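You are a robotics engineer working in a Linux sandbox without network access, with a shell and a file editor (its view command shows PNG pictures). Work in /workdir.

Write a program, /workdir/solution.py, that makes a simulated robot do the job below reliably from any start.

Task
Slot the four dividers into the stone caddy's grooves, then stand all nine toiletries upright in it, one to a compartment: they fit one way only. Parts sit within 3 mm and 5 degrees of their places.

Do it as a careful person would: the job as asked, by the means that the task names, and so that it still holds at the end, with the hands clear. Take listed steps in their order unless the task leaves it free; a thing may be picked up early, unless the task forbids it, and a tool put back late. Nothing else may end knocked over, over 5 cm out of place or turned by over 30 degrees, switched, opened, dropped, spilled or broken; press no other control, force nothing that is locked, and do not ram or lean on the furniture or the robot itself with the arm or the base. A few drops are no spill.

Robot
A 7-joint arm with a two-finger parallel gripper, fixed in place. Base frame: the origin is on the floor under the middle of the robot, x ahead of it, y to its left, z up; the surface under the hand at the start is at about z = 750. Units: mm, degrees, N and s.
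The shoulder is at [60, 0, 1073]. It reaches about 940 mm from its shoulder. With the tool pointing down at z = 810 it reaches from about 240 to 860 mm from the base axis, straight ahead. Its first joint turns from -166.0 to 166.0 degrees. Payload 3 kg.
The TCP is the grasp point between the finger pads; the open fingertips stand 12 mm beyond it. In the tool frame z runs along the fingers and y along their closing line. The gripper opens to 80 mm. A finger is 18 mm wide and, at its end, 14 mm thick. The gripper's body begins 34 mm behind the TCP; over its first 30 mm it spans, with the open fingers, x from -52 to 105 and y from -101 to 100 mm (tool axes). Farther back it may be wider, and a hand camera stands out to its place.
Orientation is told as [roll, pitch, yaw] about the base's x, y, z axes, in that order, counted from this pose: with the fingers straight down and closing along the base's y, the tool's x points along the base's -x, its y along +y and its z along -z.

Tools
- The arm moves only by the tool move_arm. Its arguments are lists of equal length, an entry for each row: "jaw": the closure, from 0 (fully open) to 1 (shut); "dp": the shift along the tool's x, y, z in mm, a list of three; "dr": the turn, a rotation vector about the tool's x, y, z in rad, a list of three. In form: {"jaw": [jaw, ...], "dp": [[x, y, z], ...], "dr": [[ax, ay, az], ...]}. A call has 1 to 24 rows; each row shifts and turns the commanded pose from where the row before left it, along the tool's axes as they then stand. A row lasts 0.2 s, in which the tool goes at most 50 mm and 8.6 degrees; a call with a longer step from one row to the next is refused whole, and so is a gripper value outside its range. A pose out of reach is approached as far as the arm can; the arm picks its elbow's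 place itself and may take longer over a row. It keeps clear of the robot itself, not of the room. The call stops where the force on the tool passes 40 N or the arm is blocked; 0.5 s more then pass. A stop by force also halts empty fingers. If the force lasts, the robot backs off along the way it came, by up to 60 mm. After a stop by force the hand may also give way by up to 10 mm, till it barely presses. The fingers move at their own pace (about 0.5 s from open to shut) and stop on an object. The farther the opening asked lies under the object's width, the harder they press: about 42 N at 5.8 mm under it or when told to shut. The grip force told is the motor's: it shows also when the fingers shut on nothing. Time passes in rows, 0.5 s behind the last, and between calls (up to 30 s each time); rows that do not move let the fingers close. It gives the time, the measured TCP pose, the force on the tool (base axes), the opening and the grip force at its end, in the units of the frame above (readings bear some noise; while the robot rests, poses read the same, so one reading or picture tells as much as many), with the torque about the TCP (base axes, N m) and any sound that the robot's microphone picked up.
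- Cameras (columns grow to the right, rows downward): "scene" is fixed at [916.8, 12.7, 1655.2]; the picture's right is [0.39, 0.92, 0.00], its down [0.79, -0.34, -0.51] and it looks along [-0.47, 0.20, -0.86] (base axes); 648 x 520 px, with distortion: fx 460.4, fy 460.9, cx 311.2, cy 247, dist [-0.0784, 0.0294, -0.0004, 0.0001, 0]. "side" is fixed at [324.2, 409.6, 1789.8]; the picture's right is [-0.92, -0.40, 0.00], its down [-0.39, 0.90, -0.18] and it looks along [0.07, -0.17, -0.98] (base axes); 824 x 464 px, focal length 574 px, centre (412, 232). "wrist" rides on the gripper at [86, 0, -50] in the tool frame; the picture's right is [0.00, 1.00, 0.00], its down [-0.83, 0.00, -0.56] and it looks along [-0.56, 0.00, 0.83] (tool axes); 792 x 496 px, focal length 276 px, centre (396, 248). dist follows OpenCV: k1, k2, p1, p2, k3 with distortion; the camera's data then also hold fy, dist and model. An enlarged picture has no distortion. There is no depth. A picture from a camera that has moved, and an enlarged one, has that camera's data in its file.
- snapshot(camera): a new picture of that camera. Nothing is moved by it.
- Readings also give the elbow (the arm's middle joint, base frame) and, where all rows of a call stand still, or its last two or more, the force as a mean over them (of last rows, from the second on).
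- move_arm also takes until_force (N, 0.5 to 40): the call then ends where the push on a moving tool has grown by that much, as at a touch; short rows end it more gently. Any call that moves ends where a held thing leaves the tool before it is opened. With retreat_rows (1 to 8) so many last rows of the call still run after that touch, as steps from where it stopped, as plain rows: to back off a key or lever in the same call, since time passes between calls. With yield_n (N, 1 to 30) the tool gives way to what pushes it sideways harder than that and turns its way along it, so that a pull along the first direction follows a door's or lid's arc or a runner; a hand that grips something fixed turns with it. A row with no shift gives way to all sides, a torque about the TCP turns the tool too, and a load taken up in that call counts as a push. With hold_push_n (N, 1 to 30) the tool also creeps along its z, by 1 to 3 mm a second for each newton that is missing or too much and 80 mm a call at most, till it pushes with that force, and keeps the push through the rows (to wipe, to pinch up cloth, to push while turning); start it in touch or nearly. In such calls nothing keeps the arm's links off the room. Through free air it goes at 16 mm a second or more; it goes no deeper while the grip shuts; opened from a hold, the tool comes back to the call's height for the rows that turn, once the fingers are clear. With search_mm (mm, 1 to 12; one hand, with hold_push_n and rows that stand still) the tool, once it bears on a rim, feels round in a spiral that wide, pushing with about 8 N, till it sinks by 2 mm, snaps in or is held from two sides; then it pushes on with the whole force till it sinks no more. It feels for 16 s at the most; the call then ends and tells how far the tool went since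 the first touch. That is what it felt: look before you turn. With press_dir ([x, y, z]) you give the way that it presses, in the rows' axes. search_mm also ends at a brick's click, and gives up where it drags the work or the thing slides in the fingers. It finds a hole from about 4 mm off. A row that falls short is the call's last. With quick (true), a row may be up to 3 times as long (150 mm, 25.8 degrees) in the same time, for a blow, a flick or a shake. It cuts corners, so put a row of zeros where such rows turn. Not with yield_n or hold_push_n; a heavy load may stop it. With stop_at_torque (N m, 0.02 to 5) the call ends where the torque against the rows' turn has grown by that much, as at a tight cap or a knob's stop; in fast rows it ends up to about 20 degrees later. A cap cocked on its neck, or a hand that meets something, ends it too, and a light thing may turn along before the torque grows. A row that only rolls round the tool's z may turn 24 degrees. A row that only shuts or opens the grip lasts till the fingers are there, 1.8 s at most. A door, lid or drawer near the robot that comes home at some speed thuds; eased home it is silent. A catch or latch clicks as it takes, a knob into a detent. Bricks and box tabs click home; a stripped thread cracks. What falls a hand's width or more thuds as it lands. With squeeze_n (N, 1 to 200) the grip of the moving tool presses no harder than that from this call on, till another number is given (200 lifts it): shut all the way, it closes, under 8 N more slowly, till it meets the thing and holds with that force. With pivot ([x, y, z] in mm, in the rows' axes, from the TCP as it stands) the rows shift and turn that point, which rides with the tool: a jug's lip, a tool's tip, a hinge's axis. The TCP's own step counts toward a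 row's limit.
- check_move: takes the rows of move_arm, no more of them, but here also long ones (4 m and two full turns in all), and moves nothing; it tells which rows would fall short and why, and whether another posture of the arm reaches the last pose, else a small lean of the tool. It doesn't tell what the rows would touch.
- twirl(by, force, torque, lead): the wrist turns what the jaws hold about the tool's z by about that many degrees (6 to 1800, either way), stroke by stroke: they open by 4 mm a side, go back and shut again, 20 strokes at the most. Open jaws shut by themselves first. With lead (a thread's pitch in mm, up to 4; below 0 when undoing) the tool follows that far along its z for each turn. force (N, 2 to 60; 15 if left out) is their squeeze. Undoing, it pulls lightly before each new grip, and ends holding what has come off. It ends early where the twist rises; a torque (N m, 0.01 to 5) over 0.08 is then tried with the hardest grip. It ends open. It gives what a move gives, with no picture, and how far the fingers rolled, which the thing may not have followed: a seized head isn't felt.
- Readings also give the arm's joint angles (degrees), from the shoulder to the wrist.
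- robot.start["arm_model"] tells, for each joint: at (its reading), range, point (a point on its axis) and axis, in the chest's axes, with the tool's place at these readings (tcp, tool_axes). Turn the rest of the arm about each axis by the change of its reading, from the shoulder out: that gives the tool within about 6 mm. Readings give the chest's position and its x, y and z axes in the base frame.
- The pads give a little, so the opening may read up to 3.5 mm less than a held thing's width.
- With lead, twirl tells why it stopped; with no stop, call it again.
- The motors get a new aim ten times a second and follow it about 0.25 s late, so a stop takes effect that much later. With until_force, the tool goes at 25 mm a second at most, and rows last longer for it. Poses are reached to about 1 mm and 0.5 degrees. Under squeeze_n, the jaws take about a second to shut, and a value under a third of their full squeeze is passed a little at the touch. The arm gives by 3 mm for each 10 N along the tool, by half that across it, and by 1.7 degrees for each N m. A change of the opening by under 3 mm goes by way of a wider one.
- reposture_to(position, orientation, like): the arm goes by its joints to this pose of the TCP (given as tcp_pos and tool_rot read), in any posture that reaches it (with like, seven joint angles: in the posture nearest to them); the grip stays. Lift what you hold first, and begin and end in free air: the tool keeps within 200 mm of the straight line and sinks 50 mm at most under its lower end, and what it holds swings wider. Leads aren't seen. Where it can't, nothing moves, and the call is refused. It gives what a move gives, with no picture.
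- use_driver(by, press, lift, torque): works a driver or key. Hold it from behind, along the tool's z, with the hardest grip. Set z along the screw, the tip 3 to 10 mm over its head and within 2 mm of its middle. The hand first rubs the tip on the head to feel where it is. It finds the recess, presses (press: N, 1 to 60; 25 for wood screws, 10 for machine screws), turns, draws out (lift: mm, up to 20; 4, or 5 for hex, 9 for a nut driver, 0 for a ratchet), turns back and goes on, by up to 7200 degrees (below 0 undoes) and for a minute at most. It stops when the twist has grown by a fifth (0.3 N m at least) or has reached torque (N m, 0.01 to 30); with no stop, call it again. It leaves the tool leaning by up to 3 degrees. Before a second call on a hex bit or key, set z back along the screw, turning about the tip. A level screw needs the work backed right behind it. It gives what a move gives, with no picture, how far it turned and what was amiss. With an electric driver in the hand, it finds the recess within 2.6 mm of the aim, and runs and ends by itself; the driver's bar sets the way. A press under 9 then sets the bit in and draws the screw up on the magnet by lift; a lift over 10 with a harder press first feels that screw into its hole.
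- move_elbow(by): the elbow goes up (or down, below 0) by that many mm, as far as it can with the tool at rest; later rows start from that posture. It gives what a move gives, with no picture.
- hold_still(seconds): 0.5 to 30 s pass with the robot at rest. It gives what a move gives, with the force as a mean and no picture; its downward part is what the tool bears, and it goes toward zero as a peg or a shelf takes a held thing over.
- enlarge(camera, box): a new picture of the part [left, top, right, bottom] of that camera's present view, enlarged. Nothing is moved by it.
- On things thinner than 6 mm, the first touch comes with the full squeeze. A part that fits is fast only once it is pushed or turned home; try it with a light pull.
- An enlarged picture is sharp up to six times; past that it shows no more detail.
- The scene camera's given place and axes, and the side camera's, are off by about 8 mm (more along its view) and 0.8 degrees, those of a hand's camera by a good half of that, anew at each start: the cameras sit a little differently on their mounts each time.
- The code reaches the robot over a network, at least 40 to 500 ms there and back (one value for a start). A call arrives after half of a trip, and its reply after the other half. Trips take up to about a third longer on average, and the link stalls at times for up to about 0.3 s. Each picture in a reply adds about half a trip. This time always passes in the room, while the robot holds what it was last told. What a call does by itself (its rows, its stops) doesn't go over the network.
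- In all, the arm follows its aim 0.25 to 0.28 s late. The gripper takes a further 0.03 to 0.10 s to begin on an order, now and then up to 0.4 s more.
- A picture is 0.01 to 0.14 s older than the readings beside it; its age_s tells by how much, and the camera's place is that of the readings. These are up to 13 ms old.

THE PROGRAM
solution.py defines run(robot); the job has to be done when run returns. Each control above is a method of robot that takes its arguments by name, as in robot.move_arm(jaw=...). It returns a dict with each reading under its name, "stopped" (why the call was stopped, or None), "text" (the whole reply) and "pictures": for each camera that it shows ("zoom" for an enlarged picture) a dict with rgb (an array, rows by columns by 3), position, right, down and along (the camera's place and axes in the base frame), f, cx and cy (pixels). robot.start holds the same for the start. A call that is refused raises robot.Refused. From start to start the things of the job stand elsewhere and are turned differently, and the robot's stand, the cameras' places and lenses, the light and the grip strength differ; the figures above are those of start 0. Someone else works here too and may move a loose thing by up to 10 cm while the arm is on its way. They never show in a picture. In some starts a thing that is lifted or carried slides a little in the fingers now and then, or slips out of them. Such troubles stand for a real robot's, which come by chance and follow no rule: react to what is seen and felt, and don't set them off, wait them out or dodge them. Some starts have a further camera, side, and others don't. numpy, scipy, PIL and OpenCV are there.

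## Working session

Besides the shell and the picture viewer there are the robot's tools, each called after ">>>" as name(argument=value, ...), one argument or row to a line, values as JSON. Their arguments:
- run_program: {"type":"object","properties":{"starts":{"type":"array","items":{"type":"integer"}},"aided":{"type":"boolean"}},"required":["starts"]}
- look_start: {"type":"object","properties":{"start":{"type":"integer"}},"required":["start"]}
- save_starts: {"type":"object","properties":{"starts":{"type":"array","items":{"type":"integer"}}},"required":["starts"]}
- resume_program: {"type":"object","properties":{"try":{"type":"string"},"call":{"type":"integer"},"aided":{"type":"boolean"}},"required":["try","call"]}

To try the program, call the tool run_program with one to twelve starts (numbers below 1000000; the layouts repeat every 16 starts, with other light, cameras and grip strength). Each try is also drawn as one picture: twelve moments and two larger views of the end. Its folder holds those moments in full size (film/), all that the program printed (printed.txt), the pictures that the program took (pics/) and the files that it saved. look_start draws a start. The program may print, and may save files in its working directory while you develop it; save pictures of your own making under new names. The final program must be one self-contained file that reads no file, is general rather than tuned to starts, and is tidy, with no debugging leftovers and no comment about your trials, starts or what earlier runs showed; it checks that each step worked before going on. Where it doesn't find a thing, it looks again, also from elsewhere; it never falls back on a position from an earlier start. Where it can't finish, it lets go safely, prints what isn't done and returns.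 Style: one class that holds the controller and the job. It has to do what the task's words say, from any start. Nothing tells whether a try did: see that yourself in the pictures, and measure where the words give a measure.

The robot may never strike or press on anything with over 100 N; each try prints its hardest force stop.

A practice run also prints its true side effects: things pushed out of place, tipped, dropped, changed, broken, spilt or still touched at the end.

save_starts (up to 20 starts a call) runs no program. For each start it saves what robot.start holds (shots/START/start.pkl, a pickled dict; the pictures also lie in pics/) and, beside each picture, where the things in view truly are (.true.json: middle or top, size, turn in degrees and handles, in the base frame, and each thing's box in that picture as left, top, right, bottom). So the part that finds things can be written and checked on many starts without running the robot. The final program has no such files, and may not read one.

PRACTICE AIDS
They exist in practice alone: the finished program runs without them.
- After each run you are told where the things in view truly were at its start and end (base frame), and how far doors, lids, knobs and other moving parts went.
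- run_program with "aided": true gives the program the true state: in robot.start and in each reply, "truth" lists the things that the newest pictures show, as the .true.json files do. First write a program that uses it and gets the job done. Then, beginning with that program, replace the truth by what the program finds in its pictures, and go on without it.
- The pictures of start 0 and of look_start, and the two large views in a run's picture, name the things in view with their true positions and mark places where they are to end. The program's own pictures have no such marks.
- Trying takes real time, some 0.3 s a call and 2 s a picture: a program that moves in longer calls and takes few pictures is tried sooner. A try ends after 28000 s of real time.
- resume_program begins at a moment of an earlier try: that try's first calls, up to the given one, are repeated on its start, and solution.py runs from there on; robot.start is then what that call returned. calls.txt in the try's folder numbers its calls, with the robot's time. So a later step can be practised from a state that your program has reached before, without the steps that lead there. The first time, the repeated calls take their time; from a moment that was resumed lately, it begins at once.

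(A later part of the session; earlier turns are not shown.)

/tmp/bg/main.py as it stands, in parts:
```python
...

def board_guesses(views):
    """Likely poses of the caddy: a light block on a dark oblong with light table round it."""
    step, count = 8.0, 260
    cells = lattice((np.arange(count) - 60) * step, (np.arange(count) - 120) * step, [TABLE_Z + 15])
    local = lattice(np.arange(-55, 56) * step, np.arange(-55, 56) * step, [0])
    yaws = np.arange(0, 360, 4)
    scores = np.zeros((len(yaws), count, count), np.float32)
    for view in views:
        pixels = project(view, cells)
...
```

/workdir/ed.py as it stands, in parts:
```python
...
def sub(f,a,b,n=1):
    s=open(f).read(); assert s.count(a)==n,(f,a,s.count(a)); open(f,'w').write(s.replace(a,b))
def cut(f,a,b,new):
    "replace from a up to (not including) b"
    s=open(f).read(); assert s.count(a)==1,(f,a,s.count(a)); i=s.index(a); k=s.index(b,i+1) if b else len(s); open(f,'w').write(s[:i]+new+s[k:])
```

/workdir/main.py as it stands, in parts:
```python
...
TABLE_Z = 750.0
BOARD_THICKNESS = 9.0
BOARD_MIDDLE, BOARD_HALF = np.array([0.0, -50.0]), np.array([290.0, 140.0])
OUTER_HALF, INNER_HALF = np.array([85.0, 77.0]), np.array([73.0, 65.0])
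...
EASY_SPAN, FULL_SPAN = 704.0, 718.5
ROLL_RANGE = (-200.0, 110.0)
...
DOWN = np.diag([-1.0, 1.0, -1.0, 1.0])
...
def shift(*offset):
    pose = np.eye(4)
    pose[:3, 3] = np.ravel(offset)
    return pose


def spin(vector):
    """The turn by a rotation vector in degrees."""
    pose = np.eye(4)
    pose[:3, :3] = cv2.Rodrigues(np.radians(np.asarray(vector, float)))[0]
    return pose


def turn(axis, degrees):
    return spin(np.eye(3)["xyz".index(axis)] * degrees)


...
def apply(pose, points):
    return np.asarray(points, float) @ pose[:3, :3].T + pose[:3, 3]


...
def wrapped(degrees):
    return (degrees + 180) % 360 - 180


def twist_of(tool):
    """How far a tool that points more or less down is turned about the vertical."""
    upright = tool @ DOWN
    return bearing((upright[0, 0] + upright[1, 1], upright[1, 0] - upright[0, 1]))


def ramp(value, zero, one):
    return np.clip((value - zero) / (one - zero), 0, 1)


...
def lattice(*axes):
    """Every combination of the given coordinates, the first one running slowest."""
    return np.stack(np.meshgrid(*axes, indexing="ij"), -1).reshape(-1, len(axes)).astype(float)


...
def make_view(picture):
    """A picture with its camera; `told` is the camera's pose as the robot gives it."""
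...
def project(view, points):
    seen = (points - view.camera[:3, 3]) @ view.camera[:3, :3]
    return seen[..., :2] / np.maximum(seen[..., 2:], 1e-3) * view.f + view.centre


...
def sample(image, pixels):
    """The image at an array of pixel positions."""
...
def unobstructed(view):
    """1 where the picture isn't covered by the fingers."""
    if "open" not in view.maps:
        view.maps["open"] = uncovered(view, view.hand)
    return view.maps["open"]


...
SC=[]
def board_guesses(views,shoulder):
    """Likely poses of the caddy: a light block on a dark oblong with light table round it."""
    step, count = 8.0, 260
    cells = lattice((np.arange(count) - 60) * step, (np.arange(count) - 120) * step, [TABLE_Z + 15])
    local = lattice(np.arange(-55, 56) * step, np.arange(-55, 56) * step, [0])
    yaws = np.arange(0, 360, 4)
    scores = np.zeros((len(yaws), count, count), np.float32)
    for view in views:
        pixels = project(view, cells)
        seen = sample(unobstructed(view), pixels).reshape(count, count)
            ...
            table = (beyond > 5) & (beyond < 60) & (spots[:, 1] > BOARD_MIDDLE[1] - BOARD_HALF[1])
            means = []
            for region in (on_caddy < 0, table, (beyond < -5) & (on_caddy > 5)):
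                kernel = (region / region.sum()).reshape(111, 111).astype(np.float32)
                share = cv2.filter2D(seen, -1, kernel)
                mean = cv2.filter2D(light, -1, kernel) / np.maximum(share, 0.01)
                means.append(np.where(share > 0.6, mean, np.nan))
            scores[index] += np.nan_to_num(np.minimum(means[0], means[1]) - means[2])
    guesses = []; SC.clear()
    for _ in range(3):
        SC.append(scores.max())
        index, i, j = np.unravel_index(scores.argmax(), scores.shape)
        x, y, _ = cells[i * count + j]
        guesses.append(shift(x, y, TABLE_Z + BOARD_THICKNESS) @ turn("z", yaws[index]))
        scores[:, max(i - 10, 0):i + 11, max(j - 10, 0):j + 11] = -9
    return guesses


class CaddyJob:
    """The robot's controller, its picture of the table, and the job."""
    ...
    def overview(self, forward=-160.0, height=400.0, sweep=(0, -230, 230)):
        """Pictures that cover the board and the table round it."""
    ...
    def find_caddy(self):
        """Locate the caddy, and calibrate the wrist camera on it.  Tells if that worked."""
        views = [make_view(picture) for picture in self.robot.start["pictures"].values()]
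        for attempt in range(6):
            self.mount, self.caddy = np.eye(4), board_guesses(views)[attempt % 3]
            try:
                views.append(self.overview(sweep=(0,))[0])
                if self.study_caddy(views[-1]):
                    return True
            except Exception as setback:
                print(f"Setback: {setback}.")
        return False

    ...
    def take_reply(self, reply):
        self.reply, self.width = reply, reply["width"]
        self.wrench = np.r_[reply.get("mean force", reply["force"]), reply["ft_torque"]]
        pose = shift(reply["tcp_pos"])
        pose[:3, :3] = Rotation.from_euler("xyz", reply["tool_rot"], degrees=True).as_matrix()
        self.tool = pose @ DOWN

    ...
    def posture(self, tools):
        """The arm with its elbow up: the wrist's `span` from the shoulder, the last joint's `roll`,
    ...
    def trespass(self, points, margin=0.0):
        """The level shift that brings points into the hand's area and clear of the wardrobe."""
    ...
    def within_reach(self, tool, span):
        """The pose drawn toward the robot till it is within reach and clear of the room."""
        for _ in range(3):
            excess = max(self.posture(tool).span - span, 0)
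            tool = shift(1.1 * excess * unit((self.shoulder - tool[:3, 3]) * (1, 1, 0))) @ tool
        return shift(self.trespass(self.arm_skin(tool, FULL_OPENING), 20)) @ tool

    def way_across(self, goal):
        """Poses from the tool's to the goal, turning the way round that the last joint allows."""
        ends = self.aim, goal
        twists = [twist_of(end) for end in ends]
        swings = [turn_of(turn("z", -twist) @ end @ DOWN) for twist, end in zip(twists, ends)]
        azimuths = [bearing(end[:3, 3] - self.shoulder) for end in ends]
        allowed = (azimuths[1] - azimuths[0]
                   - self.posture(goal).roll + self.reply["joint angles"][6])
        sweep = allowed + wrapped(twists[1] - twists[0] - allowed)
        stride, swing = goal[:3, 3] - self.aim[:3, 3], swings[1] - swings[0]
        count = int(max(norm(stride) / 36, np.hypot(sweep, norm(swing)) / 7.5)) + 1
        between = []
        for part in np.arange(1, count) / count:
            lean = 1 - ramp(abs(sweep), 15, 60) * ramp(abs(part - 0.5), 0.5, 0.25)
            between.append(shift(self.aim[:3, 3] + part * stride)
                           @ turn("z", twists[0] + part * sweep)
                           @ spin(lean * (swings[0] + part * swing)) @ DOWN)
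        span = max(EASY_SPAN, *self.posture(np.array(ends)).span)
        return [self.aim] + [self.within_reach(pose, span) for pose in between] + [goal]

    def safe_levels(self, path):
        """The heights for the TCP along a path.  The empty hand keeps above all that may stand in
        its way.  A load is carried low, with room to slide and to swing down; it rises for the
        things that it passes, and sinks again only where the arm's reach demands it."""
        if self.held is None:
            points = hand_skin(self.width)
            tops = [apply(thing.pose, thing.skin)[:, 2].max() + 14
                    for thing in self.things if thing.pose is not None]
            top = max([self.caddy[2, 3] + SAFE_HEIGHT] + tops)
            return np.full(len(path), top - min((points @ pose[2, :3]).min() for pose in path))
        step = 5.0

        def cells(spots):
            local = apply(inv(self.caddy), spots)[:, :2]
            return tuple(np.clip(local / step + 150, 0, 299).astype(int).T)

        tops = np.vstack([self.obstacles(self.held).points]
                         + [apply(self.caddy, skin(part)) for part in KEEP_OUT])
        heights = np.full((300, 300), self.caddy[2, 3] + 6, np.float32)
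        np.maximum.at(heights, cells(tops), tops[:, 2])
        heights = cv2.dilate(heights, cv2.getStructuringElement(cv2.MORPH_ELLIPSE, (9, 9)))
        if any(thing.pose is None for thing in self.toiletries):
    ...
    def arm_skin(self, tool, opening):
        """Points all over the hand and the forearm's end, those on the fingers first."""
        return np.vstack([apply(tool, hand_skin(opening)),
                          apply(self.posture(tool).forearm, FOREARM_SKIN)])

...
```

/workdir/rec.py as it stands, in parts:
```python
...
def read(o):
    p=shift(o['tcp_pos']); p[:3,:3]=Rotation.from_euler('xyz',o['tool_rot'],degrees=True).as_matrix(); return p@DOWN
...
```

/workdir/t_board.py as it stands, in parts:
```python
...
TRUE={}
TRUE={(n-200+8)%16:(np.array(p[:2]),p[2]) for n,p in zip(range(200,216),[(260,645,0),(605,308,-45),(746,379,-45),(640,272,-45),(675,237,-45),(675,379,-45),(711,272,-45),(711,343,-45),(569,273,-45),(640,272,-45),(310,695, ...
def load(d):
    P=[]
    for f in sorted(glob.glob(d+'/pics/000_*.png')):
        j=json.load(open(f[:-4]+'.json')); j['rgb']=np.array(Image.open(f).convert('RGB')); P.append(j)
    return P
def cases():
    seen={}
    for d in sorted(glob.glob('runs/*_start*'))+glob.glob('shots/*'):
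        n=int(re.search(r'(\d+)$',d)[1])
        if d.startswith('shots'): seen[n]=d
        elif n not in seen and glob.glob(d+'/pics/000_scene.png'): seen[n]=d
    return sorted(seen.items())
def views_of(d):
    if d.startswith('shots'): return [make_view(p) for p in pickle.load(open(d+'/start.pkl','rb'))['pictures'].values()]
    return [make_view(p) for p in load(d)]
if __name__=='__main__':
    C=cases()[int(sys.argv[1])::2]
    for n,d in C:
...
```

```bash
cd /workdir; export OMP_NUM_THREADS=1; python3 - <<'E'
from ed import *
s=open(B).read()
a=s.index("def board_guesses(views):")
s=s[:a]+'''def board_guesses(views, shoulder):
    """Likely poses of the caddy: a light block on a dark oblong with light table round it, within
    the arm's reach, and with the racks toward the robot."""
    step, count = 8.0, 260
    cells = lattice((np.arange(count) - 60) * step, (np.arange(count) - 120) * step, [TABLE_Z + 15])
    local = lattice(np.arange(-55, 56) * step, np.arange(-55, 56) * step, [0])
    maps = []
    for view in views:
        pixels = project(view, cells)
        seen = sample(unobstructed(view), pixels).reshape(count, count)
        light = sample(np.log(view.rgb.mean(2) + 5), pixels).reshape(count, count)
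        maps.append((seen, light * seen))

    def brightness(region, seen, light):
        kernel = (region / region.sum()).reshape(111, 111).astype(np.float32)
        share = cv2.filter2D(seen, -1, kernel)
        mean = cv2.filter2D(light, -1, kernel) / np.maximum(share, 0.01)
        return np.where(share > 0.6, mean, np.nan)

    yaws = np.arange(-180, 180, 4)
    scores = np.zeros((len(yaws), count, count), np.float32)
    for index, yaw in enumerate(yaws):
        aside, ahead, _ = apply(turn("z", -yaw), cells - shoulder).T
        served = (np.abs(aside) < 0.9 * ahead) & (np.abs(np.hypot(aside, ahead) - 675) < 225)
        if not served.any():
            continue
        x, y, _ = apply(turn("z", -yaw), local).T
        beyond = (np.abs(np.c_[x, y] - BOARD_MIDDLE) - BOARD_HALF).max(1)
        on_caddy = (np.abs(np.c_[x, y]) - OUTER_HALF).max(1)
        table = (beyond > 5) & (beyond < 60) & (y > BOARD_MIDDLE[1] - BOARD_HALF[1])
        board = (beyond < -5) & (on_caddy > 5)
        for view_maps in maps:
            light = np.minimum(*(brightness(part, *view_maps) for part in (on_caddy < 0, table)))
            dark = np.fmax.reduce([brightness(board & third, *view_maps)
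                                   for third in (x < -100, np.abs(x) <= 100, x > 100)])
            scores[index] += np.nan_to_num(light - dark) * served.reshape(count, count)
    guesses = []
    for _ in range(3):
        index, i, j = np.unravel_index(scores.argmax(), scores.shape)
        x, y, _ = cells[i * count + j]
        guesses.append(shift(x, y, TABLE_Z + BOARD_THICKNESS) @ turn("z", yaws[index]))
        scores[:, max(i - 10, 0):i + 11, max(j - 10, 0):j + 11] = -9
    return guesses

'''
open(B,'w').write(s)
sub(C,"np.eye(4), board_guesses(views)[attempt % 3]","np.eye(4), board_guesses(views, self.shoulder)[attempt % 3]")
E
cat > mk_sc.sh <<'E'
./build.sh final; python3 - <<'F'
s=open('main.py').read()
s=s.replace("def board_guesses(","SC=[]\ndef board_guesses(").replace("    guesses = []\n    for _ in range(3):\n        index, i, j","    guesses = []; SC.clear()\n    for _ in range(3):\n        SC.append(scores.max())\n        index, i, j")
open('main.py','w').write(s)
F
E
bash mk_sc.sh; sed -i 's|C=cases()\[int(sys.argv\[1\])::2\]|C=sorted(cases(),key=lambda c:c[0] not in (216,54,56,34,2,42,47,58,14))[int(sys.argv[1])::2]|' t_board.py
(nohup python3 t_board.py 0 > b0.txt 2>&1 &) ; (nohup python3 t_board.py 1 > b1.txt 2>&1 &)
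python3 - <<'E'
import json,pickle,types,numpy as np,main as M
from PIL import Image
np.set_printoptions(precision=2,suppress=True)
s=pickle.load(open('shots/6/start.pkl','rb')); J=M.CaddyJob(types.SimpleNamespace(start=s))
for k in ('582_zoom','587_zoom','624_zoom','628_zoom','656_zoom','660_zoom','730_zoom','734_zoom'):
    j=json.load(open(f'runs/029_start214/pics/{k}.json')); j['rgb']=np.zeros((10,10,3),np.uint8)
    t=M.make_view(j).told@M.inv(M.WRIST_CAMERA); p=J.posture(t)
    print(k,t[:3,3],t[:3,2],'twist %.0f span %.0f roll %.0f'%(M.twist_of(t),p.span,p.roll),p.able)
E
sed -n 200,470p src/d_plan.py; sort -n b0.txt b1.txt
```

```text
582_zoom [254.48 377.9  779.83] [ 0.62 -0.43 -0.66] twist 145 span 431 roll -21 True
587_zoom [258.58 393.2  876.67] [ 0.04 -0.03 -1.  ] twist -36 span 354 roll 105 True
624_zoom [272.33 385.82 780.39] [ 0.  0. -1.] twist -36 span 362 roll 96 True
628_zoom [267.35 374.61 924.94] [ 0.01 -0.   -1.  ] twist 135 span 345 roll -73 True
656_zoom [257.44 383.94 780.21] [ 0.52 -0.53 -0.67] twist 135 span 456 roll -21 True
660_zoom [259.08 396.1  875.61] [ 0.06 -0.05 -1.  ] twist -35 span 359 roll 107 True
730_zoom [256.95 384.69 780.45] [ 0.52 -0.54 -0.66] twist 134 span 457 roll -21 True
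734_zoom [258.13 396.81 877.04] [ 0.07 -0.04 -1.  ] twist -35 span 359 roll 107 True
            if other is not thing and other.name == thing.name and self.seated(other):
                seats = seats[norm(seats[:, :3, 3] - other.pose[:3, 3], axis=1) > 10]
        return seats

    def obstacles(self, thing):
        """Points on everything but the thing.  `owners` index `movable`, and are below zero for
        what has to stay, as the caddy and its dividers; `firm` marks all that is in its place."""
        others = [other for other in self.things if other is not thing and other.pose is not None]
        fixed = [apply(self.caddy, CADDY_SKIN), *self.racks]
        movable, clouds, firm = [], [], [True]
        for other in others:
            if other.notches and self.seated(other) or any(other is one for one in self.waiting):
                fixed.append(apply(other.pose, other.skin))
            else:
                movable.append(other)
                clouds.append(apply(other.pose, other.skin))
                firm.append(self.seated(other))
        counts = [len(cloud) for cloud in [np.vstack(fixed)] + clouds]
        return Record(points=np.vstack(fixed + clouds), firm=np.repeat(firm, counts),
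                      owners=np.repeat(np.arange(-1, len(movable)), counts), movable=movable)

    def effort(self, tools, steepest):
        """What tool poses cost the arm; infinite where it can't take them."""
        arm, tilt = self.posture(tools), angle_between(tools[..., :3, 2], -UP)
        cost = (tilt / 16) ** 2 + 12 * ramp(arm.span, EASY_SPAN - 15, FULL_SPAN) ** 2
        return np.where(arm.able & (tilt < steepest), cost, np.inf)

    def arm_skin(self, tool, opening):
        """Points all over the hand and the forearm's end, those on the fingers first."""
        return np.vstack([apply(tool, hand_skin(opening)),
                          apply(self.posture(tool).forearm, FOREARM_SKIN)])

    def crowding(self, tool, opening, obstacles, grazing=False):
        """What it costs to lower the hand to a pose, and the things that have to make way for it.

        If `grazing`, the fingertips may touch the ground.
        """
        points = self.arm_skin(tool, opening)
        local, heights = apply(inv(self.caddy), points), points[:, 2] - self.ground(points)
        heights[:len(FINGER_SKIN)] += 5 * grazing
        if heights.min() < 2.5 or gaps(KEEP_OUT, local).min() < 5 or self.trespass(points).any():
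            return np.inf, []
        near, room = apply(inv(tool), obstacles.points), np.full(len(obstacles.points), 99.0)
        close = (np.abs(near - (30, 0, -120)) < (100, 118, 146)).all(1)
        room[close] = gaps(fingers(opening) + PALM, near[close])
        high = obstacles.points[:, 2] > points[-len(FOREARM_SKIN):, 2].min() - 20
        if high.any():
            near = apply(inv(self.posture(tool).forearm), obstacles.points[high])
            room[high] = np.minimum(room[high], gaps(FOREARM_END, near))
        firm = obstacles.firm
        owners = np.unique(obstacles.owners[room < np.where(firm, 1.5, 5)])
        if (owners < 0).any():
            return np.inf, []
        blockers = [obstacles.movable[owner] for owner in owners]
        return (6 * ramp(room[firm].min(), 6, 1.5) + 6 * ramp(room[~firm].min(initial=99), 16, 5)
                + sum(400 if self.seated(other) else 100 for other in blockers)), blockers

    def ease(self, tools, opening, obstacles):
        """What the cheapest of some tool poses costs."""
        return min((effort + self.crowding(tool, opening, obstacles)[0]
                    for tool, effort in zip(tools, self.effort(tools, 58)) if effort < np.inf),
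                   default=np.inf)

    def divider_pinches(self, thing):
        """Where to pinch a divider: (point, closing line, width, cost, whether fit for a seat)."""
        _, across, upward = thing.pose[:3, :3].T
        end = thing.parts[0].half[0]
        for along in (0, -7, 7, -14, 14, -35, 35, -56, 56, 2 - end, end - 2):
            central = abs(along) + end < 85
            for depth in (4, 0):
                for level in (DIVIDER_HEIGHT - depth, depth):
                    yield (apply(thing.pose, (along, 0, level)), across, DIVIDER_THICKNESS,
                           abs(along) / 14 + 4 - depth, central)
            if abs(along) not in (7, 14):
                yield (apply(thing.pose, (along, 0, DIVIDER_HEIGHT / 2)), upward, DIVIDER_HEIGHT,
                       abs(along) / 28, True)

    def toiletry_pinches(self, thing, level):
        """Where to pinch a toiletry, in the same form: just under its uppermost faces, and near
        their ends too if it doesn't rest level."""
        axes = thing.pose[:3, :3].T
        vertical = np.abs(axes[:, 2]).argmax()
        top = axes[vertical] * np.sign(axes[vertical, 2])
        if thing.round and vertical != 2:
            for rise in (0, thing.parts[0].half[0] - 9):
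                yield apply(thing.pose, thing.middle) + rise * UP, axes[2], thing.height, 5, False
        for part in thing.parts:
            rises = [(part.half[vertical] - depth, 0.015 * (12 - depth) ** 2)
                     for depth in (-3, 2, 7, 12)]
            if part.round and vertical == 2:
                lines = [(thing.pose[:3, :3] @ turn("z", yaw)[:3, 0], top, 2 * part.half[0], 0)
                         for yaw in range(0, 180, 15)]
            elif part.round:
                rises = [(0, 0.0), (4, 0.3), (8, 1.0)]
                tops = [apply(spin(lean * axes[2]), unit(UP - axes[2, 2] * axes[2]))
                        for lean in (0, -14, 14)]
                lines = [(np.cross(axes[2], up), up, 2 * part.half[0], part.half[2]) for up in tops]
            else:
                lines = [(axes[axis], top, 2 * part.half[axis], part.half[3 - axis - vertical])
                         for axis in range(3) if axis != vertical]
            for line, up, width, half_length in lines:
                extent = max(half_length - 14, 0) // 7
                asides = [(7 * k, True) for k in np.arange(-extent, extent + 1)]
                if half_length and not level:
                    asides += [(half_length - 4, False), (4 - half_length, False)]
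                for aside, central in asides:
                    point = apply(thing.pose, part.mid) + aside * np.cross(line, up)
                    lever = norm(np.cross(point - apply(thing.pose, thing.parts[0].mid), up))
                    for rise, cost in rises:
                        firm = central and rise < part.half[vertical]
                        cost += (lever / 22) ** 2 + 8 * (not firm) + 8 * abs(line[2]) * level
                        yield point + rise * up, line, width, cost, firm

    def grips(self, thing):
        """The ways to take hold of a thing where it is.

        A thing that lies askew may also be pinched with a level hand, which then squares it up.
        A grip is `exact` if it is known well enough to put the thing in a tight place.
        """
        pitches = np.array([turn("y", pitch) @ shift(0, 0, -short) for pitch, short in PITCHES])
        shorts = np.array(PITCHES)[:, 1]
        level, rows = self.levelled(thing, thing.pose) is not None, []
        pinches = (self.divider_pinches(thing) if thing.notches
                   else self.toiletry_pinches(thing, level))
        for point, line, width, cost, exact in pinches:
            if width + PICK_SLACK > FULL_OPENING or abs(line[2]) > 0.82:
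                continue
            for closing in (line, -line):
                square_on = shift(point) @ pointing_down(closing) @ pitches
                ways = [(square_on, 0)]
                if abs(closing[2]) > 0.1:
                    ways.append((shift(point) @ pointing_down(unit(closing * (1, 1, 0))) @ pitches,
                                 4 + 12 * abs(closing[2])))
                for tools, extra in ways:
                    for tool, square_tool, short in zip(tools, square_on, shorts):
                        lift = np.eye(4)
                        if thing.notches and width == DIVIDER_HEIGHT:   # no deeper than its back
                            face = thing.pose[:3, 1] * np.sign(thing.pose[2, 1])
                            depth = ((point - apply(square_tool, FINGERTIPS)) @ face).max()
                            lift = shift(face * max(depth - DIVIDER_THICKNESS / 2 - 0.5, 0))
                        rows.append((lift @ tool, inv(lift @ square_tool) @ thing.pose, width,
                                     cost + extra + short / 2, exact and level))
        tools, holds, widths, costs, exact = map(np.array, zip(*rows))
        costs = costs + self.effort(tools, 58)
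        for fumble in thing.fumbles:
            costs += 20 * alike(fumble, tools, 10)
        return Record(tools=tools, holds=holds, widths=widths, costs=costs, exact=exact)

    def present_grip(self, exact):
        return Record(tools=self.tool[None], holds=self.hold[None], widths=np.array([self.width]),
                      costs=np.zeros(1), exact=np.array([exact]))

    def pick_opening(self, thing, tool, hold, width):
        """The opening with which the hand fits round a thing, as it is and as held; or None."""
        def fits(pose, span):
            return gaps(fingers(span + RELEASE_SLACK) + PALM, apply(pose, thing.skin)).min() > 1.9

        if fits(hold, width):
            for span in np.arange(width, FULL_OPENING - PICK_SLACK + 0.1, 8)[:5]:
                if fits(inv(tool) @ thing.pose, span):
                    return span + PICK_SLACK
        return None

    def shoves_caddy(self, thing, squared):
        """Whether squaring a thing up to a pose would drive it against the caddy's side."""
        now, then = (apply(inv(self.caddy) @ pose, thing.skin) for pose in (thing.pose, squared))
        beside = (np.abs(now[:, :2]) > OUTER_HALF).any(1) & (now[:, 2] < RIM)
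        within = (np.abs(then[:, :2]) < OUTER_HALF - 2).all(1) & (then[:, 2] < RIM - 4)
        return (beside & within).any()

    def best_move(self, thing, grips, targets, prices, exact=False, steepest=58):
        """The cheapest grip and target, with the things in the way; None if there is none."""
        rows = np.flatnonzero(np.isfinite(grips.costs) & (grips.exact | (not exact)))
        if not len(rows) or not len(targets):
            return None
        tools, holds, widths = grips.tools[rows], grips.holds[rows], grips.widths[rows]
        places = targets @ inv(holds)[:, None]
        totals = grips.costs[rows, None] + prices + self.effort(places, steepest)
        totals += np.abs(self.posture(places).roll - self.posture(tools).roll[:, None]) / 300
        obstacles, known, best, least = self.obstacles(thing), {}, None, np.inf
        for row in np.argsort(totals.min(1)):
            if totals[row].min() >= least:
                break
            width, opening, picking = widths[row], None, (0, [])
            grazing = bool(thing.notches) and width > DIVIDER_HEIGHT / 2
            if thing is not self.held:
                opening = self.pick_opening(thing, tools[row], holds[row], width)
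                if opening is None:
                    continue
                picking = self.crowding(tools[row], opening, obstacles, grazing)
                totals[row] += 220 * self.shoves_caddy(thing, tools[row] @ holds[row])
            for column in np.argsort(totals[row]):
                cost, place = totals[row, column] + picking[0], places[row, column]
                if cost >= least:
                    break
                key = (width, *np.round(place[:3] * (30, 30, 30, 1)).ravel())
                if key not in known:
                    known[key] = self.crowding(place, width + RELEASE_SLACK, obstacles, grazing)
                if cost + known[key][0] < least:
                    least = cost + known[key][0]
                    best = Record(thing=thing, approach=inv(thing.pose) @ tools[row],
                                  hold=holds[row], width=width, opening=opening, cost=least,
                                  exact=exact, target=targets[column], stroke=None,
                                  path=[tools[row], place],
                                  blockers=picking[1] + known[key][1])
        return best

    def spare_poses(self, thing, rest, shunned):
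        """Poses for a thing, turned from `rest` about the vertical, at the best free spots, and
        their prices.  A thing that is in the way has to go well clear of the `shunned` points."""
        step = 5.0
        axes = [np.arange(low, high + 1, step) for low, high in SPARE_AREA.T]
        local = lattice(*axes, [0])
        spots = apply(self.caddy, local)
        spots[:, 2] = self.ground(spots)
        room = KDTree(self.obstacles(thing).points[:, :2]).query(spots[:, :2])[0]
        brink = (local[:, :2] - SPARE_AREA[0]).min(1)       # the table ends to the left and front
        toll = 8 * ramp(room, 110, 15) ** 2 + (12 if thing.round else 4) * ramp(brink, 60, 0)
        off_edge = np.abs((np.abs(local[:, :2] - BOARD_MIDDLE) - BOARD_HALF).max(1))
        off_caddy = (np.abs(local[:, :2]) - OUTER_HALF).max(1)
        toll[(room < 15) | (off_edge < 4) | (gaps(KEEP_OUT, local) < 20)
             | (off_caddy < (110 if len(shunned) and not thing.notches else 15))] = np.inf
        if len(shunned):
            low = shunned[shunned[:, 2] < self.caddy[2, 3] + thing.height + 25]
            toll[KDTree(low[:, :2]).query(spots[:, :2])[0] < 35] = np.inf
        toll = toll.reshape(len(axes[0]), -1)
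        carriage = (norm(spots - thing.pose[:3, 3], axis=1) / 120
                    + 8 * ramp(norm((spots - self.shoulder)[:, :2], axis=1), 620, 800))
        poses, chosen = [], []
        for yaw in range(0, 360, 30):
            turned = placed(turn("z", yaw) @ rest, thing.middle, np.zeros(3))
            shape, footprint = apply(turned, thing.skin), np.zeros((37, 37), np.uint8)
            corners = np.round(shape[:, 1::-1] / step + 18).astype(np.int32)
            cv2.fillConvexPoly(footprint, cv2.convexHull(corners), 1)
            prices = cv2.dilate(toll, footprint, borderValue=np.inf).ravel() + carriage
            for _ in range(15):
                best = prices.argmin()
                if np.isfinite(prices[best]):
                    poses.append(shift(spots[best] - self.caddy[:3, 3] - shape[:, 2].min() * UP)
                                 @ self.caddy @ turned)
                    chosen.append(prices[best])
                prices[norm(spots - spots[best], axis=1) < 50] = np.inf
        return np.array(poses), np.array(chosen)

    def leaning_poses(self, thing):
        """Poses, and their prices, of a divider that stands on an end and leans on the caddy.

        From there, unlike from lying flat, it can be gripped by its faces.
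        """
        obstacles, poses, prices = self.obstacles(thing), [], []
        others = KDTree(obstacles.points[len(CADDY_SKIN):, :2])
        regrips = [shift(along, 0, DIVIDER_HEIGHT) @ turn("z", yaw) @ DOWN @ turn("y", pitch)
                   for along in (-56, 56) for yaw in (0, 180) for pitch in (-45, 45)]
        for side, along in lattice(range(4), (-50, 0, 50)):
            foot = (self.caddy @ turn("z", 90 * side)
                    @ shift(OUTER_HALF[int(side) % 2] + 7.5, along, 0) @ turn("y", -6))
            if others.query(foot[:2, 3])[0] < 16:
                continue
            on_end = (foot @ shift(0, 0, thing.parts[0].half[0]) @ turn("z", 90) @ turn("y", 90)
                      @ shift(-thing.middle))
            for pose in [on_end] + [flipped(thing, on_end, axis) for axis in "xyz"]:
                poses.append(pose)
                prices.append(self.ease(pose @ regrips, 16, obstacles))
        return np.array(poses), np.array(prices)

    def lying_poses(self, thing, shunned):
        """Sets of poses, with their prices, of a thing that is laid down at a spare spot."""
        upright = abs(thing.pose[2, 2])
        step = 180 if thing.notches else 90 if not thing.round else 45 if upright > 0.9 else 15
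        rests = [turn("x", 90) @ turn("z", roll) for roll in range(0, 360, step)]
        rests += [turn("x", 180)] * (len(thing.parts) == 1)
```

```bash
cd /workdir; export OMP_NUM_THREADS=1; sort -n b0.txt b1.txt | awk '{ if ($3!="OK" || $4-$6<0.5*$4) print }'; cat b0.txt b1.txt | wc -l; python3 - <<'E'
from ed import *
cut(D,'''        between = []
        for part in np.arange(1, count) / count:''','''    def safe_levels(self, path):''','''        span = max(EASY_SPAN, *self.posture(np.array(ends)).span)

        def way(half_width):
            """A way on which the tool stands upright for a wide turn, and its excess of roll."""
            between = []
            for part in np.arange(1, count) / count:
                lean = 1 - ramp(abs(sweep), 15, 60) * ramp(abs(part - 0.5) - half_width, 0.25, 0)
                pose = (shift(self.aim[:3, 3] + part * stride) @ turn("z", twists[0] + part * sweep)
                        @ spin(lean * (swings[0] + part * swing)) @ DOWN)
                between.append(self.within_reach(pose, span))
            path = [self.aim] + between + [goal]
            rolls = self.posture(np.array(path)).roll
            limits = min(ROLL_RANGE[0], *rolls[[0, -1]]), max(ROLL_RANGE[1], *rolls[[0, -1]])
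            rolls = np.unwrap(rolls, period=360)
            return path, np.abs(rolls - np.clip(rolls, *limits)).max()

        ways = []
        for half_width in (0.25, 0.15, 0.05, -0.05, -0.25):
            ways.append(way(half_width))
            if ways[-1][1] < 1:
                break
        return min(ways, key=lambda found: found[1])[0]

''')
E
sed -n 108,140p src/d_plan.py; ./build.sh final; cp main.py new_main.py; cp solution_final_027.py old_main.py; cat > t_way.py <<'E'
import pickle,types,numpy as np,new_main as N,old_main as O
from new_main import *
s=pickle.load(open('shots/6/start.pkl','rb')); rng=np.random.default_rng(0)
Js=[M.CaddyJob(types.SimpleNamespace(start=s)) for M in (O,N)]
for J in Js: J.caddy=shift(605,237,759)@turn('z',-45)
def rnd():
    while True:
        t=J.caddy@shift(rng.uniform(-400,400),rng.uniform(-180,150),rng.uniform(120,200))@turn('z',rng.uniform(-180,180))@DOWN@turn('y',rng.choice([0,0,20,-20,45,-45,48,-48]))
        if J.posture(t).able and not J.trespass(J.arm_skin(t,80)).any(): return t
res=[]
for k in range(250):
    a,b=rnd(),rnd(); row=[]
    for J in Js:
        J.aim=a; J.reply={'joint angles':[0]*6+[float(J.posture(a).roll)]}
        p=np.array(J.way_across(b)); po=J.posture(p); r=np.unwrap(po.roll,period=360)
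        row+=[np.abs(r-np.clip(r,-200,110)).max(),(~po.able).sum(),np.abs(np.diff(r)).max()]; P=p if J is Js[0] else P
    row.append(np.allclose(P,p)); res.append(row)
res=np.array(res,float); print('same',res[:,6].mean(),'old bad',(res[:,0]>6).sum(),'new bad',(res[:,3]>6).sum()); np.set_printoptions(precision=0,suppress=True); print(res[(res[:,6]==0)|(res[:,3]>3)])
E
python3 t_way.py
cat main.py > solution.py; cat >> solution.py <<'E'

def run(robot):
    import numpy as np
    s = robot.start
    print(list(s), s["text"][:600])
    s.setdefault("arm_model", {"point": [[60, 0, 0]]})
    J = CaddyJob(robot)
    J.caddy = shift(256, 648, 759)
    follow = J.follow
    def show(tag):
        print(tag, J.reply["tcp_pos"], J.reply["tool_rot"], J.reply["joint angles"], J.reply["elbow"], "model roll %.0f" % J.posture(J.tool).roll)
    eye, target = apply(J.caddy, (0, -160, 400)), apply(J.caddy, (0, -90, 0))
    J.picture = lambda points=None: None
    for k in range(4):
        show("before")
        try:
            J.overview(sweep=(0,)); show("ok"); break
        except Exception as e:
            print(e, J.reply["text"][:500]); show("failed")
            J.take_reply(robot.move_elbow(by=400)); J.aim = J.tool
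            print(J.reply["text"][:300])
E
```

```text
2 3 OK 1.19 (312,784,0) 0.70 (-336,-464,-180) 0.56
14 3 OK 1.46 (-320,-456,112) 0.91 (-408,-392,88) 0.86
34 3 OK 1.07 (-160,-520,116) 0.61 (-248,-512,108) 0.50
42 3 (752,424,-48) 1.27 (912,88,-92) 0.88 (400,560,0) 0.47
47 3 OK 1.35 (920,104,-88) 0.72 (720,440,-36) 0.67
54 3 (744,-112,-104) 1.08 OK 0.71 (296,392,8) 0.56
56 3 (264,688,-8) 0.84 (600,496,-68) 0.78 (-72,512,56) 0.56
216 3 (-96,592,28) 0.94 OK 0.86 (-96,504,52) 0.57
10
            tool = shift(1.1 * excess * unit((self.shoulder - tool[:3, 3]) * (1, 1, 0))) @ tool
        return shift(self.trespass(self.arm_skin(tool, FULL_OPENING), 20)) @ tool

    def way_across(self, goal):
        """Poses from the tool's to the goal, turning the way round that the last joint allows."""
        ends = self.aim, goal
        twists = [twist_of(end) for end in ends]
        swings = [turn_of(turn("z", -twist) @ end @ DOWN) for twist, end in zip(twists, ends)]
        azimuths = [bearing(end[:3, 3] - self.shoulder) for end in ends]
        allowed = (azimuths[1] - azimuths[0]
                   - self.posture(goal).roll + self.reply["joint angles"][6])
        sweep = allowed + wrapped(twists[1] - twists[0] - allowed)
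        stride, swing = goal[:3, 3] - self.aim[:3, 3], swings[1] - swings[0]
        count = int(max(norm(stride) / 36, np.hypot(sweep, norm(swing)) / 7.5)) + 1
        span = max(EASY_SPAN, *self.posture(np.array(ends)).span)

        def way(half_width):
            """A way on which the tool stands upright for a wide turn, and its excess of roll."""
            between = []
            for part in np.arange(1, count) / count:
                lean = 1 - ramp(abs(sweep), 15, 60) * ramp(abs(part - 0.5) - half_width, 0.25, 0)
                pose = (shift(self.aim[:3, 3] + part * stride) @ turn("z", twists[0] + part * sweep)
                        @ spin(lean * (swings[0] + part * swing)) @ DOWN)
                between.append(self.within_reach(pose, span))
            path = [self.aim] + between + [goal]
            rolls = self.posture(np.array(path)).roll
            limits = min(ROLL_RANGE[0], *rolls[[0, -1]]), max(ROLL_RANGE[1], *rolls[[0, -1]])
            rolls = np.unwrap(rolls, period=360)
            return path, np.abs(rolls - np.clip(rolls, *limits)).max()

        ways = []
        for half_width in (0.25, 0.15, 0.05, -0.05, -0.25):
            ways.append(way(half_width))
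same 0.988 old bad 3 new bad 1
[[ 12.   4.  33.   1.   1.  17.   0.]
 [ 30.   2. 146.  21.   3. 161.   0.]
 [  7.   8.   4.   0.   0.   2.   0.]]
```

>>> resume_program(
  try="029_start216",
  call=4,
)

```text
start 216: the program ran to its end; ended at 38 s after 8 calls; force stops 0; side effects: none; picture: runs/032_start216/film.png
truly, at the start (base frame, mm): long divider middle [160.0, 481.0, 774.0], turned 0.0 degrees; short divider middle [360.0, 481.0, 774.0], turned 180.0 degrees; long divider middle [360.0, 523.0, 774.0], turned 180.0 degrees; short divider middle [160.0, 523.0, 774.0], turned 0.0 degrees; cold cream jar middle [425.0, 572.0, 784.0], turned -155.0 degrees; lip balm middle [-86.0, 478.0, 782.0], turned 77.0 degrees; soap carton middle [19.0, 608.0, 794.0], turned -99.0 degrees; cotton bud box middle [527.0, 649.0, 799.0], turned -164.0 degrees; nail polish middle [430.0, 645.0, 799.0], turned -85.0 degrees; scent bottle middle [2.0, 532.0, 804.0], turned -56.0 degrees; rose water bottle middle [412.0, 802.0, 762.0], turned 160.0 degrees; talc tin middle [90.0, 662.0, 816.0], turned -177.0 degrees; hair oil bottle middle [32.0, 459.0, 819.0], turned 81.0 degrees
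truly, at the end (base frame, mm): long divider middle [160.0, 481.0, 774.0], turned 0.0 degrees; short divider middle [360.0, 481.0, 774.0], turned 180.0 degrees; long divider middle [360.0, 523.0, 774.0], turned 180.0 degrees; short divider middle [160.0, 523.0, 774.0], turned 0.0 degrees; cold cream jar middle [425.0, 572.0, 784.0], turned -155.0 degrees; lip balm middle [-86.0, 478.0, 782.0], turned 77.0 degrees; soap carton middle [19.0, 608.0, 794.0], turned -99.0 degrees; cotton bud box middle [527.0, 649.0, 799.0], turned -164.0 degrees; nail polish middle [430.0, 645.0, 799.0], turned -85.0 degrees; scent bottle middle [2.0, 532.0, 804.0], turned -56.0 degrees; rose water bottle middle [412.0, 802.0, 762.0], turned 160.0 degrees; talc tin middle [90.0, 662.0, 816.0], turned -177.0 degrees; hair oil bottle middle [32.0, 459.0, 819.0], turned 81.0 degrees; right wardrobe door middle [-440.0, 694.0, 1231.0], turned to 0.0 degrees (shut 0.0, open 86.0)
truly, parts that move: right wardrobe door turns from 0 (shut) to 86 (open) degrees: 0 at the start, 0 to 0 on the way, 0 at the end
ime: 34.2
tcp_pos: [-65.5, 511.3, 1081.6]
tool_rot: [0.2, 7.4, 105.4]
force: [1.0, -0.5, -0.2]
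ft_torque: [0.03, -0.01, -0.01]
width: 80.1
grip_force: 0.1
joint angles: [-4.4, -73.3, 71.2, 109.5, 62.4, 106.7, -45.5]
elbow: [-227.9, 100.0, 1189.7]
out of reach, approached as far as the arm can: row 
before [-65.5, 511.3, 1081.6] [0.2, 7.4, 105.4] [-4.4, -73.3, 71.2, 109.5, 62.4, 106.7, -45.5] [-227.9, 100.0, 1189.7] model roll -2
the arm didn't get there (None) time: 35.0
tcp_pos: [-65.5, 511.3, 1081.6]
tool_rot: [0.2, 7.4, 105.4]
force: [0.0, 0.7, -0.9]
ft_torque: [0.0, 0.02, 0.02]
width: 80.1
grip_force: 0.2
joint angles: [-4.4, -73.3, 71.2, 109.5, 62.4, 106.7, -45.5]
elbow: [-227.9, 100.0, 1189.7]
out of reach, approached as far as the arm can: row 1 (row 1: the arm would meet the robot's body; short by 32.0 mm and 2.0 degrees)
joints allow a turn about the tool's z of: [70.0, 0.0]
chest position: [0.1, -0.2, 1072.9]
chest axes: [[1.0, 0.0, 0.0], [0
failed [-65.5, 511.3, 1081.6] [0.2, 7.4, 105.4] [-4.4, -73.3, 71.2, 109.5, 62.4, 106.7, -45.5] [-227.9, 100.0, 1189.7] model roll -2
time: 35.9
tcp_pos: [-65.5, 511.3, 1081.5]
tool_rot: [0.2, 7.4, 105.4]
force: [0.4, -0.7, 0.1]
ft_torque: [-0.01, 0.02, -0.01]
width: 80.1
grip_force: 0.1
joint angles: [-4.4, -73.3, 71.2, 109.5, 62.4, 106.7, -45.5]
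elbow: [-227.9, 100.0, 1189.7]
out of reach, approached as far as the arm can: row 1
before [-65.5, 511.3, 1081.5] [0.2, 7.4, 105.4] [-4.4, -73.3, 71.2, 109.5, 62.4, 106.7, -45.5] [-227.9, 100.0, 1189.7] model roll -2
the arm didn't get there (None) time: 36.8
tcp_pos: [-65.5, 511.3, 1081.6]
tool_rot: [0.2, 7.4, 105.4]
force: [-0.2, 0.5, -0.7]
ft_torque: [-0.03, -0.05, -0.02]
width: 80.1
grip_force: 0.0
joint angles: [-4.4, -73.3, 71.2, 109.5, 62.4, 106.7, -45.5]
elbow: [-227.9, 100.0, 1189.7]
out of reach, approached as far as the arm can: row 1 (row 1: the arm would meet the robot's body; short by 32.0 mm and 2.0 degrees)
joints allow a turn about the tool's z of: [70.0, 0.0]
chest position: [0.1, -0.2, 1072.9]
chest axes: [[1.0, 0.0, 0.0
failed [-65.5, 511.3, 1081.6] [0.2, 7.4, 105.4] [-4.4, -73.3, 71.2, 109.5, 62.4, 106.7, -45.5] [-227.9, 100.0, 1189.7] model roll -2
time: 37.7
tcp_pos: [-65.5, 511.3, 1081.6]
tool_rot: [0.2, 7.4, 105.4]
force: [0.5, -0.3, 0.5]
ft_torque: [0.02, -0.03, -0.04]
width: 80.1
grip_force: 0.0
joint angles: [-4.4, -73.3, 71.2, 109.5, 62.4, 106.7, -45.5]
elbow: [-227.9, 100.0, 1189.7]
out of reach, approached as far as the arm can: row 1
```

```bash
cd /workdir; export OMP_NUM_THREADS=1; pkill -f t_board.py; cp solution_final_027.py solution.py; cat > t_var.py <<'E'
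import sys,numpy as np,cv2,t_board as T
from main import *
from scipy import fft
step,count,K=10.0,200,45
cells=lattice((np.arange(count)-50)*step,(np.arange(count)-90)*step,[TABLE_Z+15]); local=lattice(np.arange(-K,K+1)*step,np.arange(-K,K+1)*step,[0])
N=256; yaws=np.arange(-180,180,5); sh=np.array([60,0,1073.]); KF=[];SV=[]
for yaw in yaws:
    x,y,_=apply(turn('z',-yaw),local).T
    beyond=(np.abs(np.c_[x,y]-BOARD_MIDDLE)-BOARD_HALF).max(1); oc=(np.abs(np.c_[x,y])-OUTER_HALF).max(1)
    table=(beyond>5)&(beyond<60)&(y>BOARD_MIDDLE[1]-BOARD_HALF[1]); board=(beyond<-5)&(oc>5)
    racks=(np.abs(x)<175)&(np.abs(y+143)<35)
    ring=(oc>10)&(oc<45)&board
    KF.append(np.array([np.conj(fft.rfft2((r/r.sum()).reshape(2*K+1,-1).astype('f4'),(N,N))) for r in (oc<0,table,board,racks,ring)]))
    a,h,_=apply(turn('z',-yaw),cells-sh).T
    SV.append(((np.abs(a)<0.9*h)&(np.abs(np.hypot(a,h)-675)<225)).reshape(count,count))
SV=np.array(SV)
def corr(F,k): return np.roll(fft.irfft2(F*k,(N,N)),(K,K),(-2,-1))[...,:count,:count]
names=['old','hp','hp+ring','hp+wood','all']
hard=[216,54,56,34,2,42,47,58,14,0,7,39,232,248,264,280,226,242,258,274]
C=dict(T.cases())
for n in (hard if len(sys.argv)<3 else [k for k in C if k not in hard])[int(sys.argv[1])::2]:
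    S=np.zeros((5,len(yaws),count,count),'f4')
    for view in T.views_of(C[n]):
        px=project(view,cells); seen=sample(unobstructed(view),px).reshape(count,count).astype('f4')
        light=sample(np.log(view.rgb.mean(2)+5),px).reshape(count,count).astype('f4')
        red=sample(np.log((view.rgb[...,0]+8)/(view.rgb[...,2]+8)),px).reshape(count,count).astype('f4')
        def hp(m,s,c): return np.clip(m-cv2.GaussianBlur(m*seen,(0,0),s)/np.maximum(cv2.GaussianBlur(seen,(0,0),s),.01),-c,c)
        maps=[seen,light*seen,hp(light,10,.3)*seen,np.abs(hp(red,2,.2))*seen]
        F=[fft.rfft2(m.astype('f4'),(N,N)) for m in maps]
        for i,k in enumerate(KF):
            if not SV[i].any(): continue
            share=corr(F[0],k); w=np.where(share>.6,1/np.maximum(share,.01),np.nan)
            L=corr(F[1],k[:3])*w[:3]; H=corr(F[2],k)*w; W=corr(F[3],k[2:4])*w[2:4]
            z=np.nan_to_num
            h=z(np.minimum(H[0],H[1])-H[2]); hr=z(np.minimum(H[0],H[1])-np.maximum(H[2],H[4])); wd=z(W[1]-W[0])*3
            S[:,i]+=np.array([z(np.minimum(L[0],L[1])-L[2]),h,hr,h+wd,hr+wd])*SV[i]
    t,y=T.TRUE[n%16]; d=norm(cells[:,:2]-t,axis=1).reshape(count,count); dy=np.abs(wrapped(yaws-y))[:,None,None]
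    good=(d<35)&(dy<9); bad=(d>60)|(dy>15)
    print(n,*['%s %.2f'%(nm,s[bad].max()/s[good].max()) for nm,s in zip(names,S)],flush=True)
E
(timeout 100 python3 t_var.py 0 > v0.txt 2>&1 & timeout 100 python3 t_var.py 1 > v1.txt 2>&1; wait); cat v0.txt v1.txt
```

```text
216 old 0.95 hp 0.88 hp+ring 0.79 hp+wood 0.75 all 0.62
56 old 0.90 hp 0.84 hp+ring 0.77 hp+wood 0.70 all 0.69
2 old 0.73 hp 0.64 hp+ring 0.64 hp+wood 0.74 all 0.72
47 old 0.80 hp 0.71 hp+ring 0.71 hp+wood 0.80 all 0.81
14 old 0.83 hp 0.69 hp+ring 0.75 hp+wood 0.72 all 0.77
7 old 0.77 hp 0.72 hp+ring 0.73 hp+wood 0.73 all 0.75
232 old 0.98 hp 0.68 hp+ring 0.69 hp+wood 0.67 all 0.62
264 old 0.78 hp 0.65 hp+ring 0.63 hp+wood 0.77 all 0.63
226 old 0.75 hp 0.71 hp+ring 0.77 hp+wood 0.77 all 0.77
258 old 0.77 hp 0.71 hp+ring 0.71 hp+wood 0.66 all 0.68
54 old 1.17 hp 0.92 hp+ring 0.79 hp+wood 0.73 all 0.73
34 old 0.75 hp 0.66 hp+ring 0.74 hp+wood 0.72 all 0.73
42 old 0.94 hp 0.88 hp+ring 0.79 hp+wood 0.88 all 0.86
58 old 0.83 hp 0.77 hp+ring 0.75 hp+wood 0.73 all 0.75
0 old 0.78 hp 0.72 hp+ring 0.72 hp+wood 0.76 all 0.75
39 old 0.78 hp 0.73 hp+ring 0.69 hp+wood 0.73 all 0.71
248 old 0.87 hp 0.77 hp+ring 0.79 hp+wood 0.75 all 0.76
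280 old 0.76 hp 0.75 hp+ring 0.63 hp+wood 0.74 all 0.76
242 old 0.74 hp 0.72 hp+ring 0.72 hp+wood 0.74 all 0.71
274 old 0.75 hp 0.64 hp+ring 0.60 hp+wood 0.74 all 0.73
```

```bash
cd /workdir; grep -n "def board_guesses" src/b_vision.py; grep -n "board_guesses" src/c_see.py; grep -n "half_width" src/d_plan.py; cmp solution.py solution_final_027.py && echo "solution is 027"; pgrep -fa python3 | head
```

```text
281:def board_guesses(views, shoulder):
135:            self.mount, self.caddy = np.eye(4), board_guesses(views, self.shoulder)[attempt % 3]
124:        def way(half_width):
128:                lean = 1 - ramp(abs(sweep), 15, 60) * ramp(abs(part - 0.5) - half_width, 0.25, 0)
139:        for half_width in (0.25, 0.15, 0.05, -0.05, -0.25):
140:            ways.append(way(half_width))
solution is 027
```

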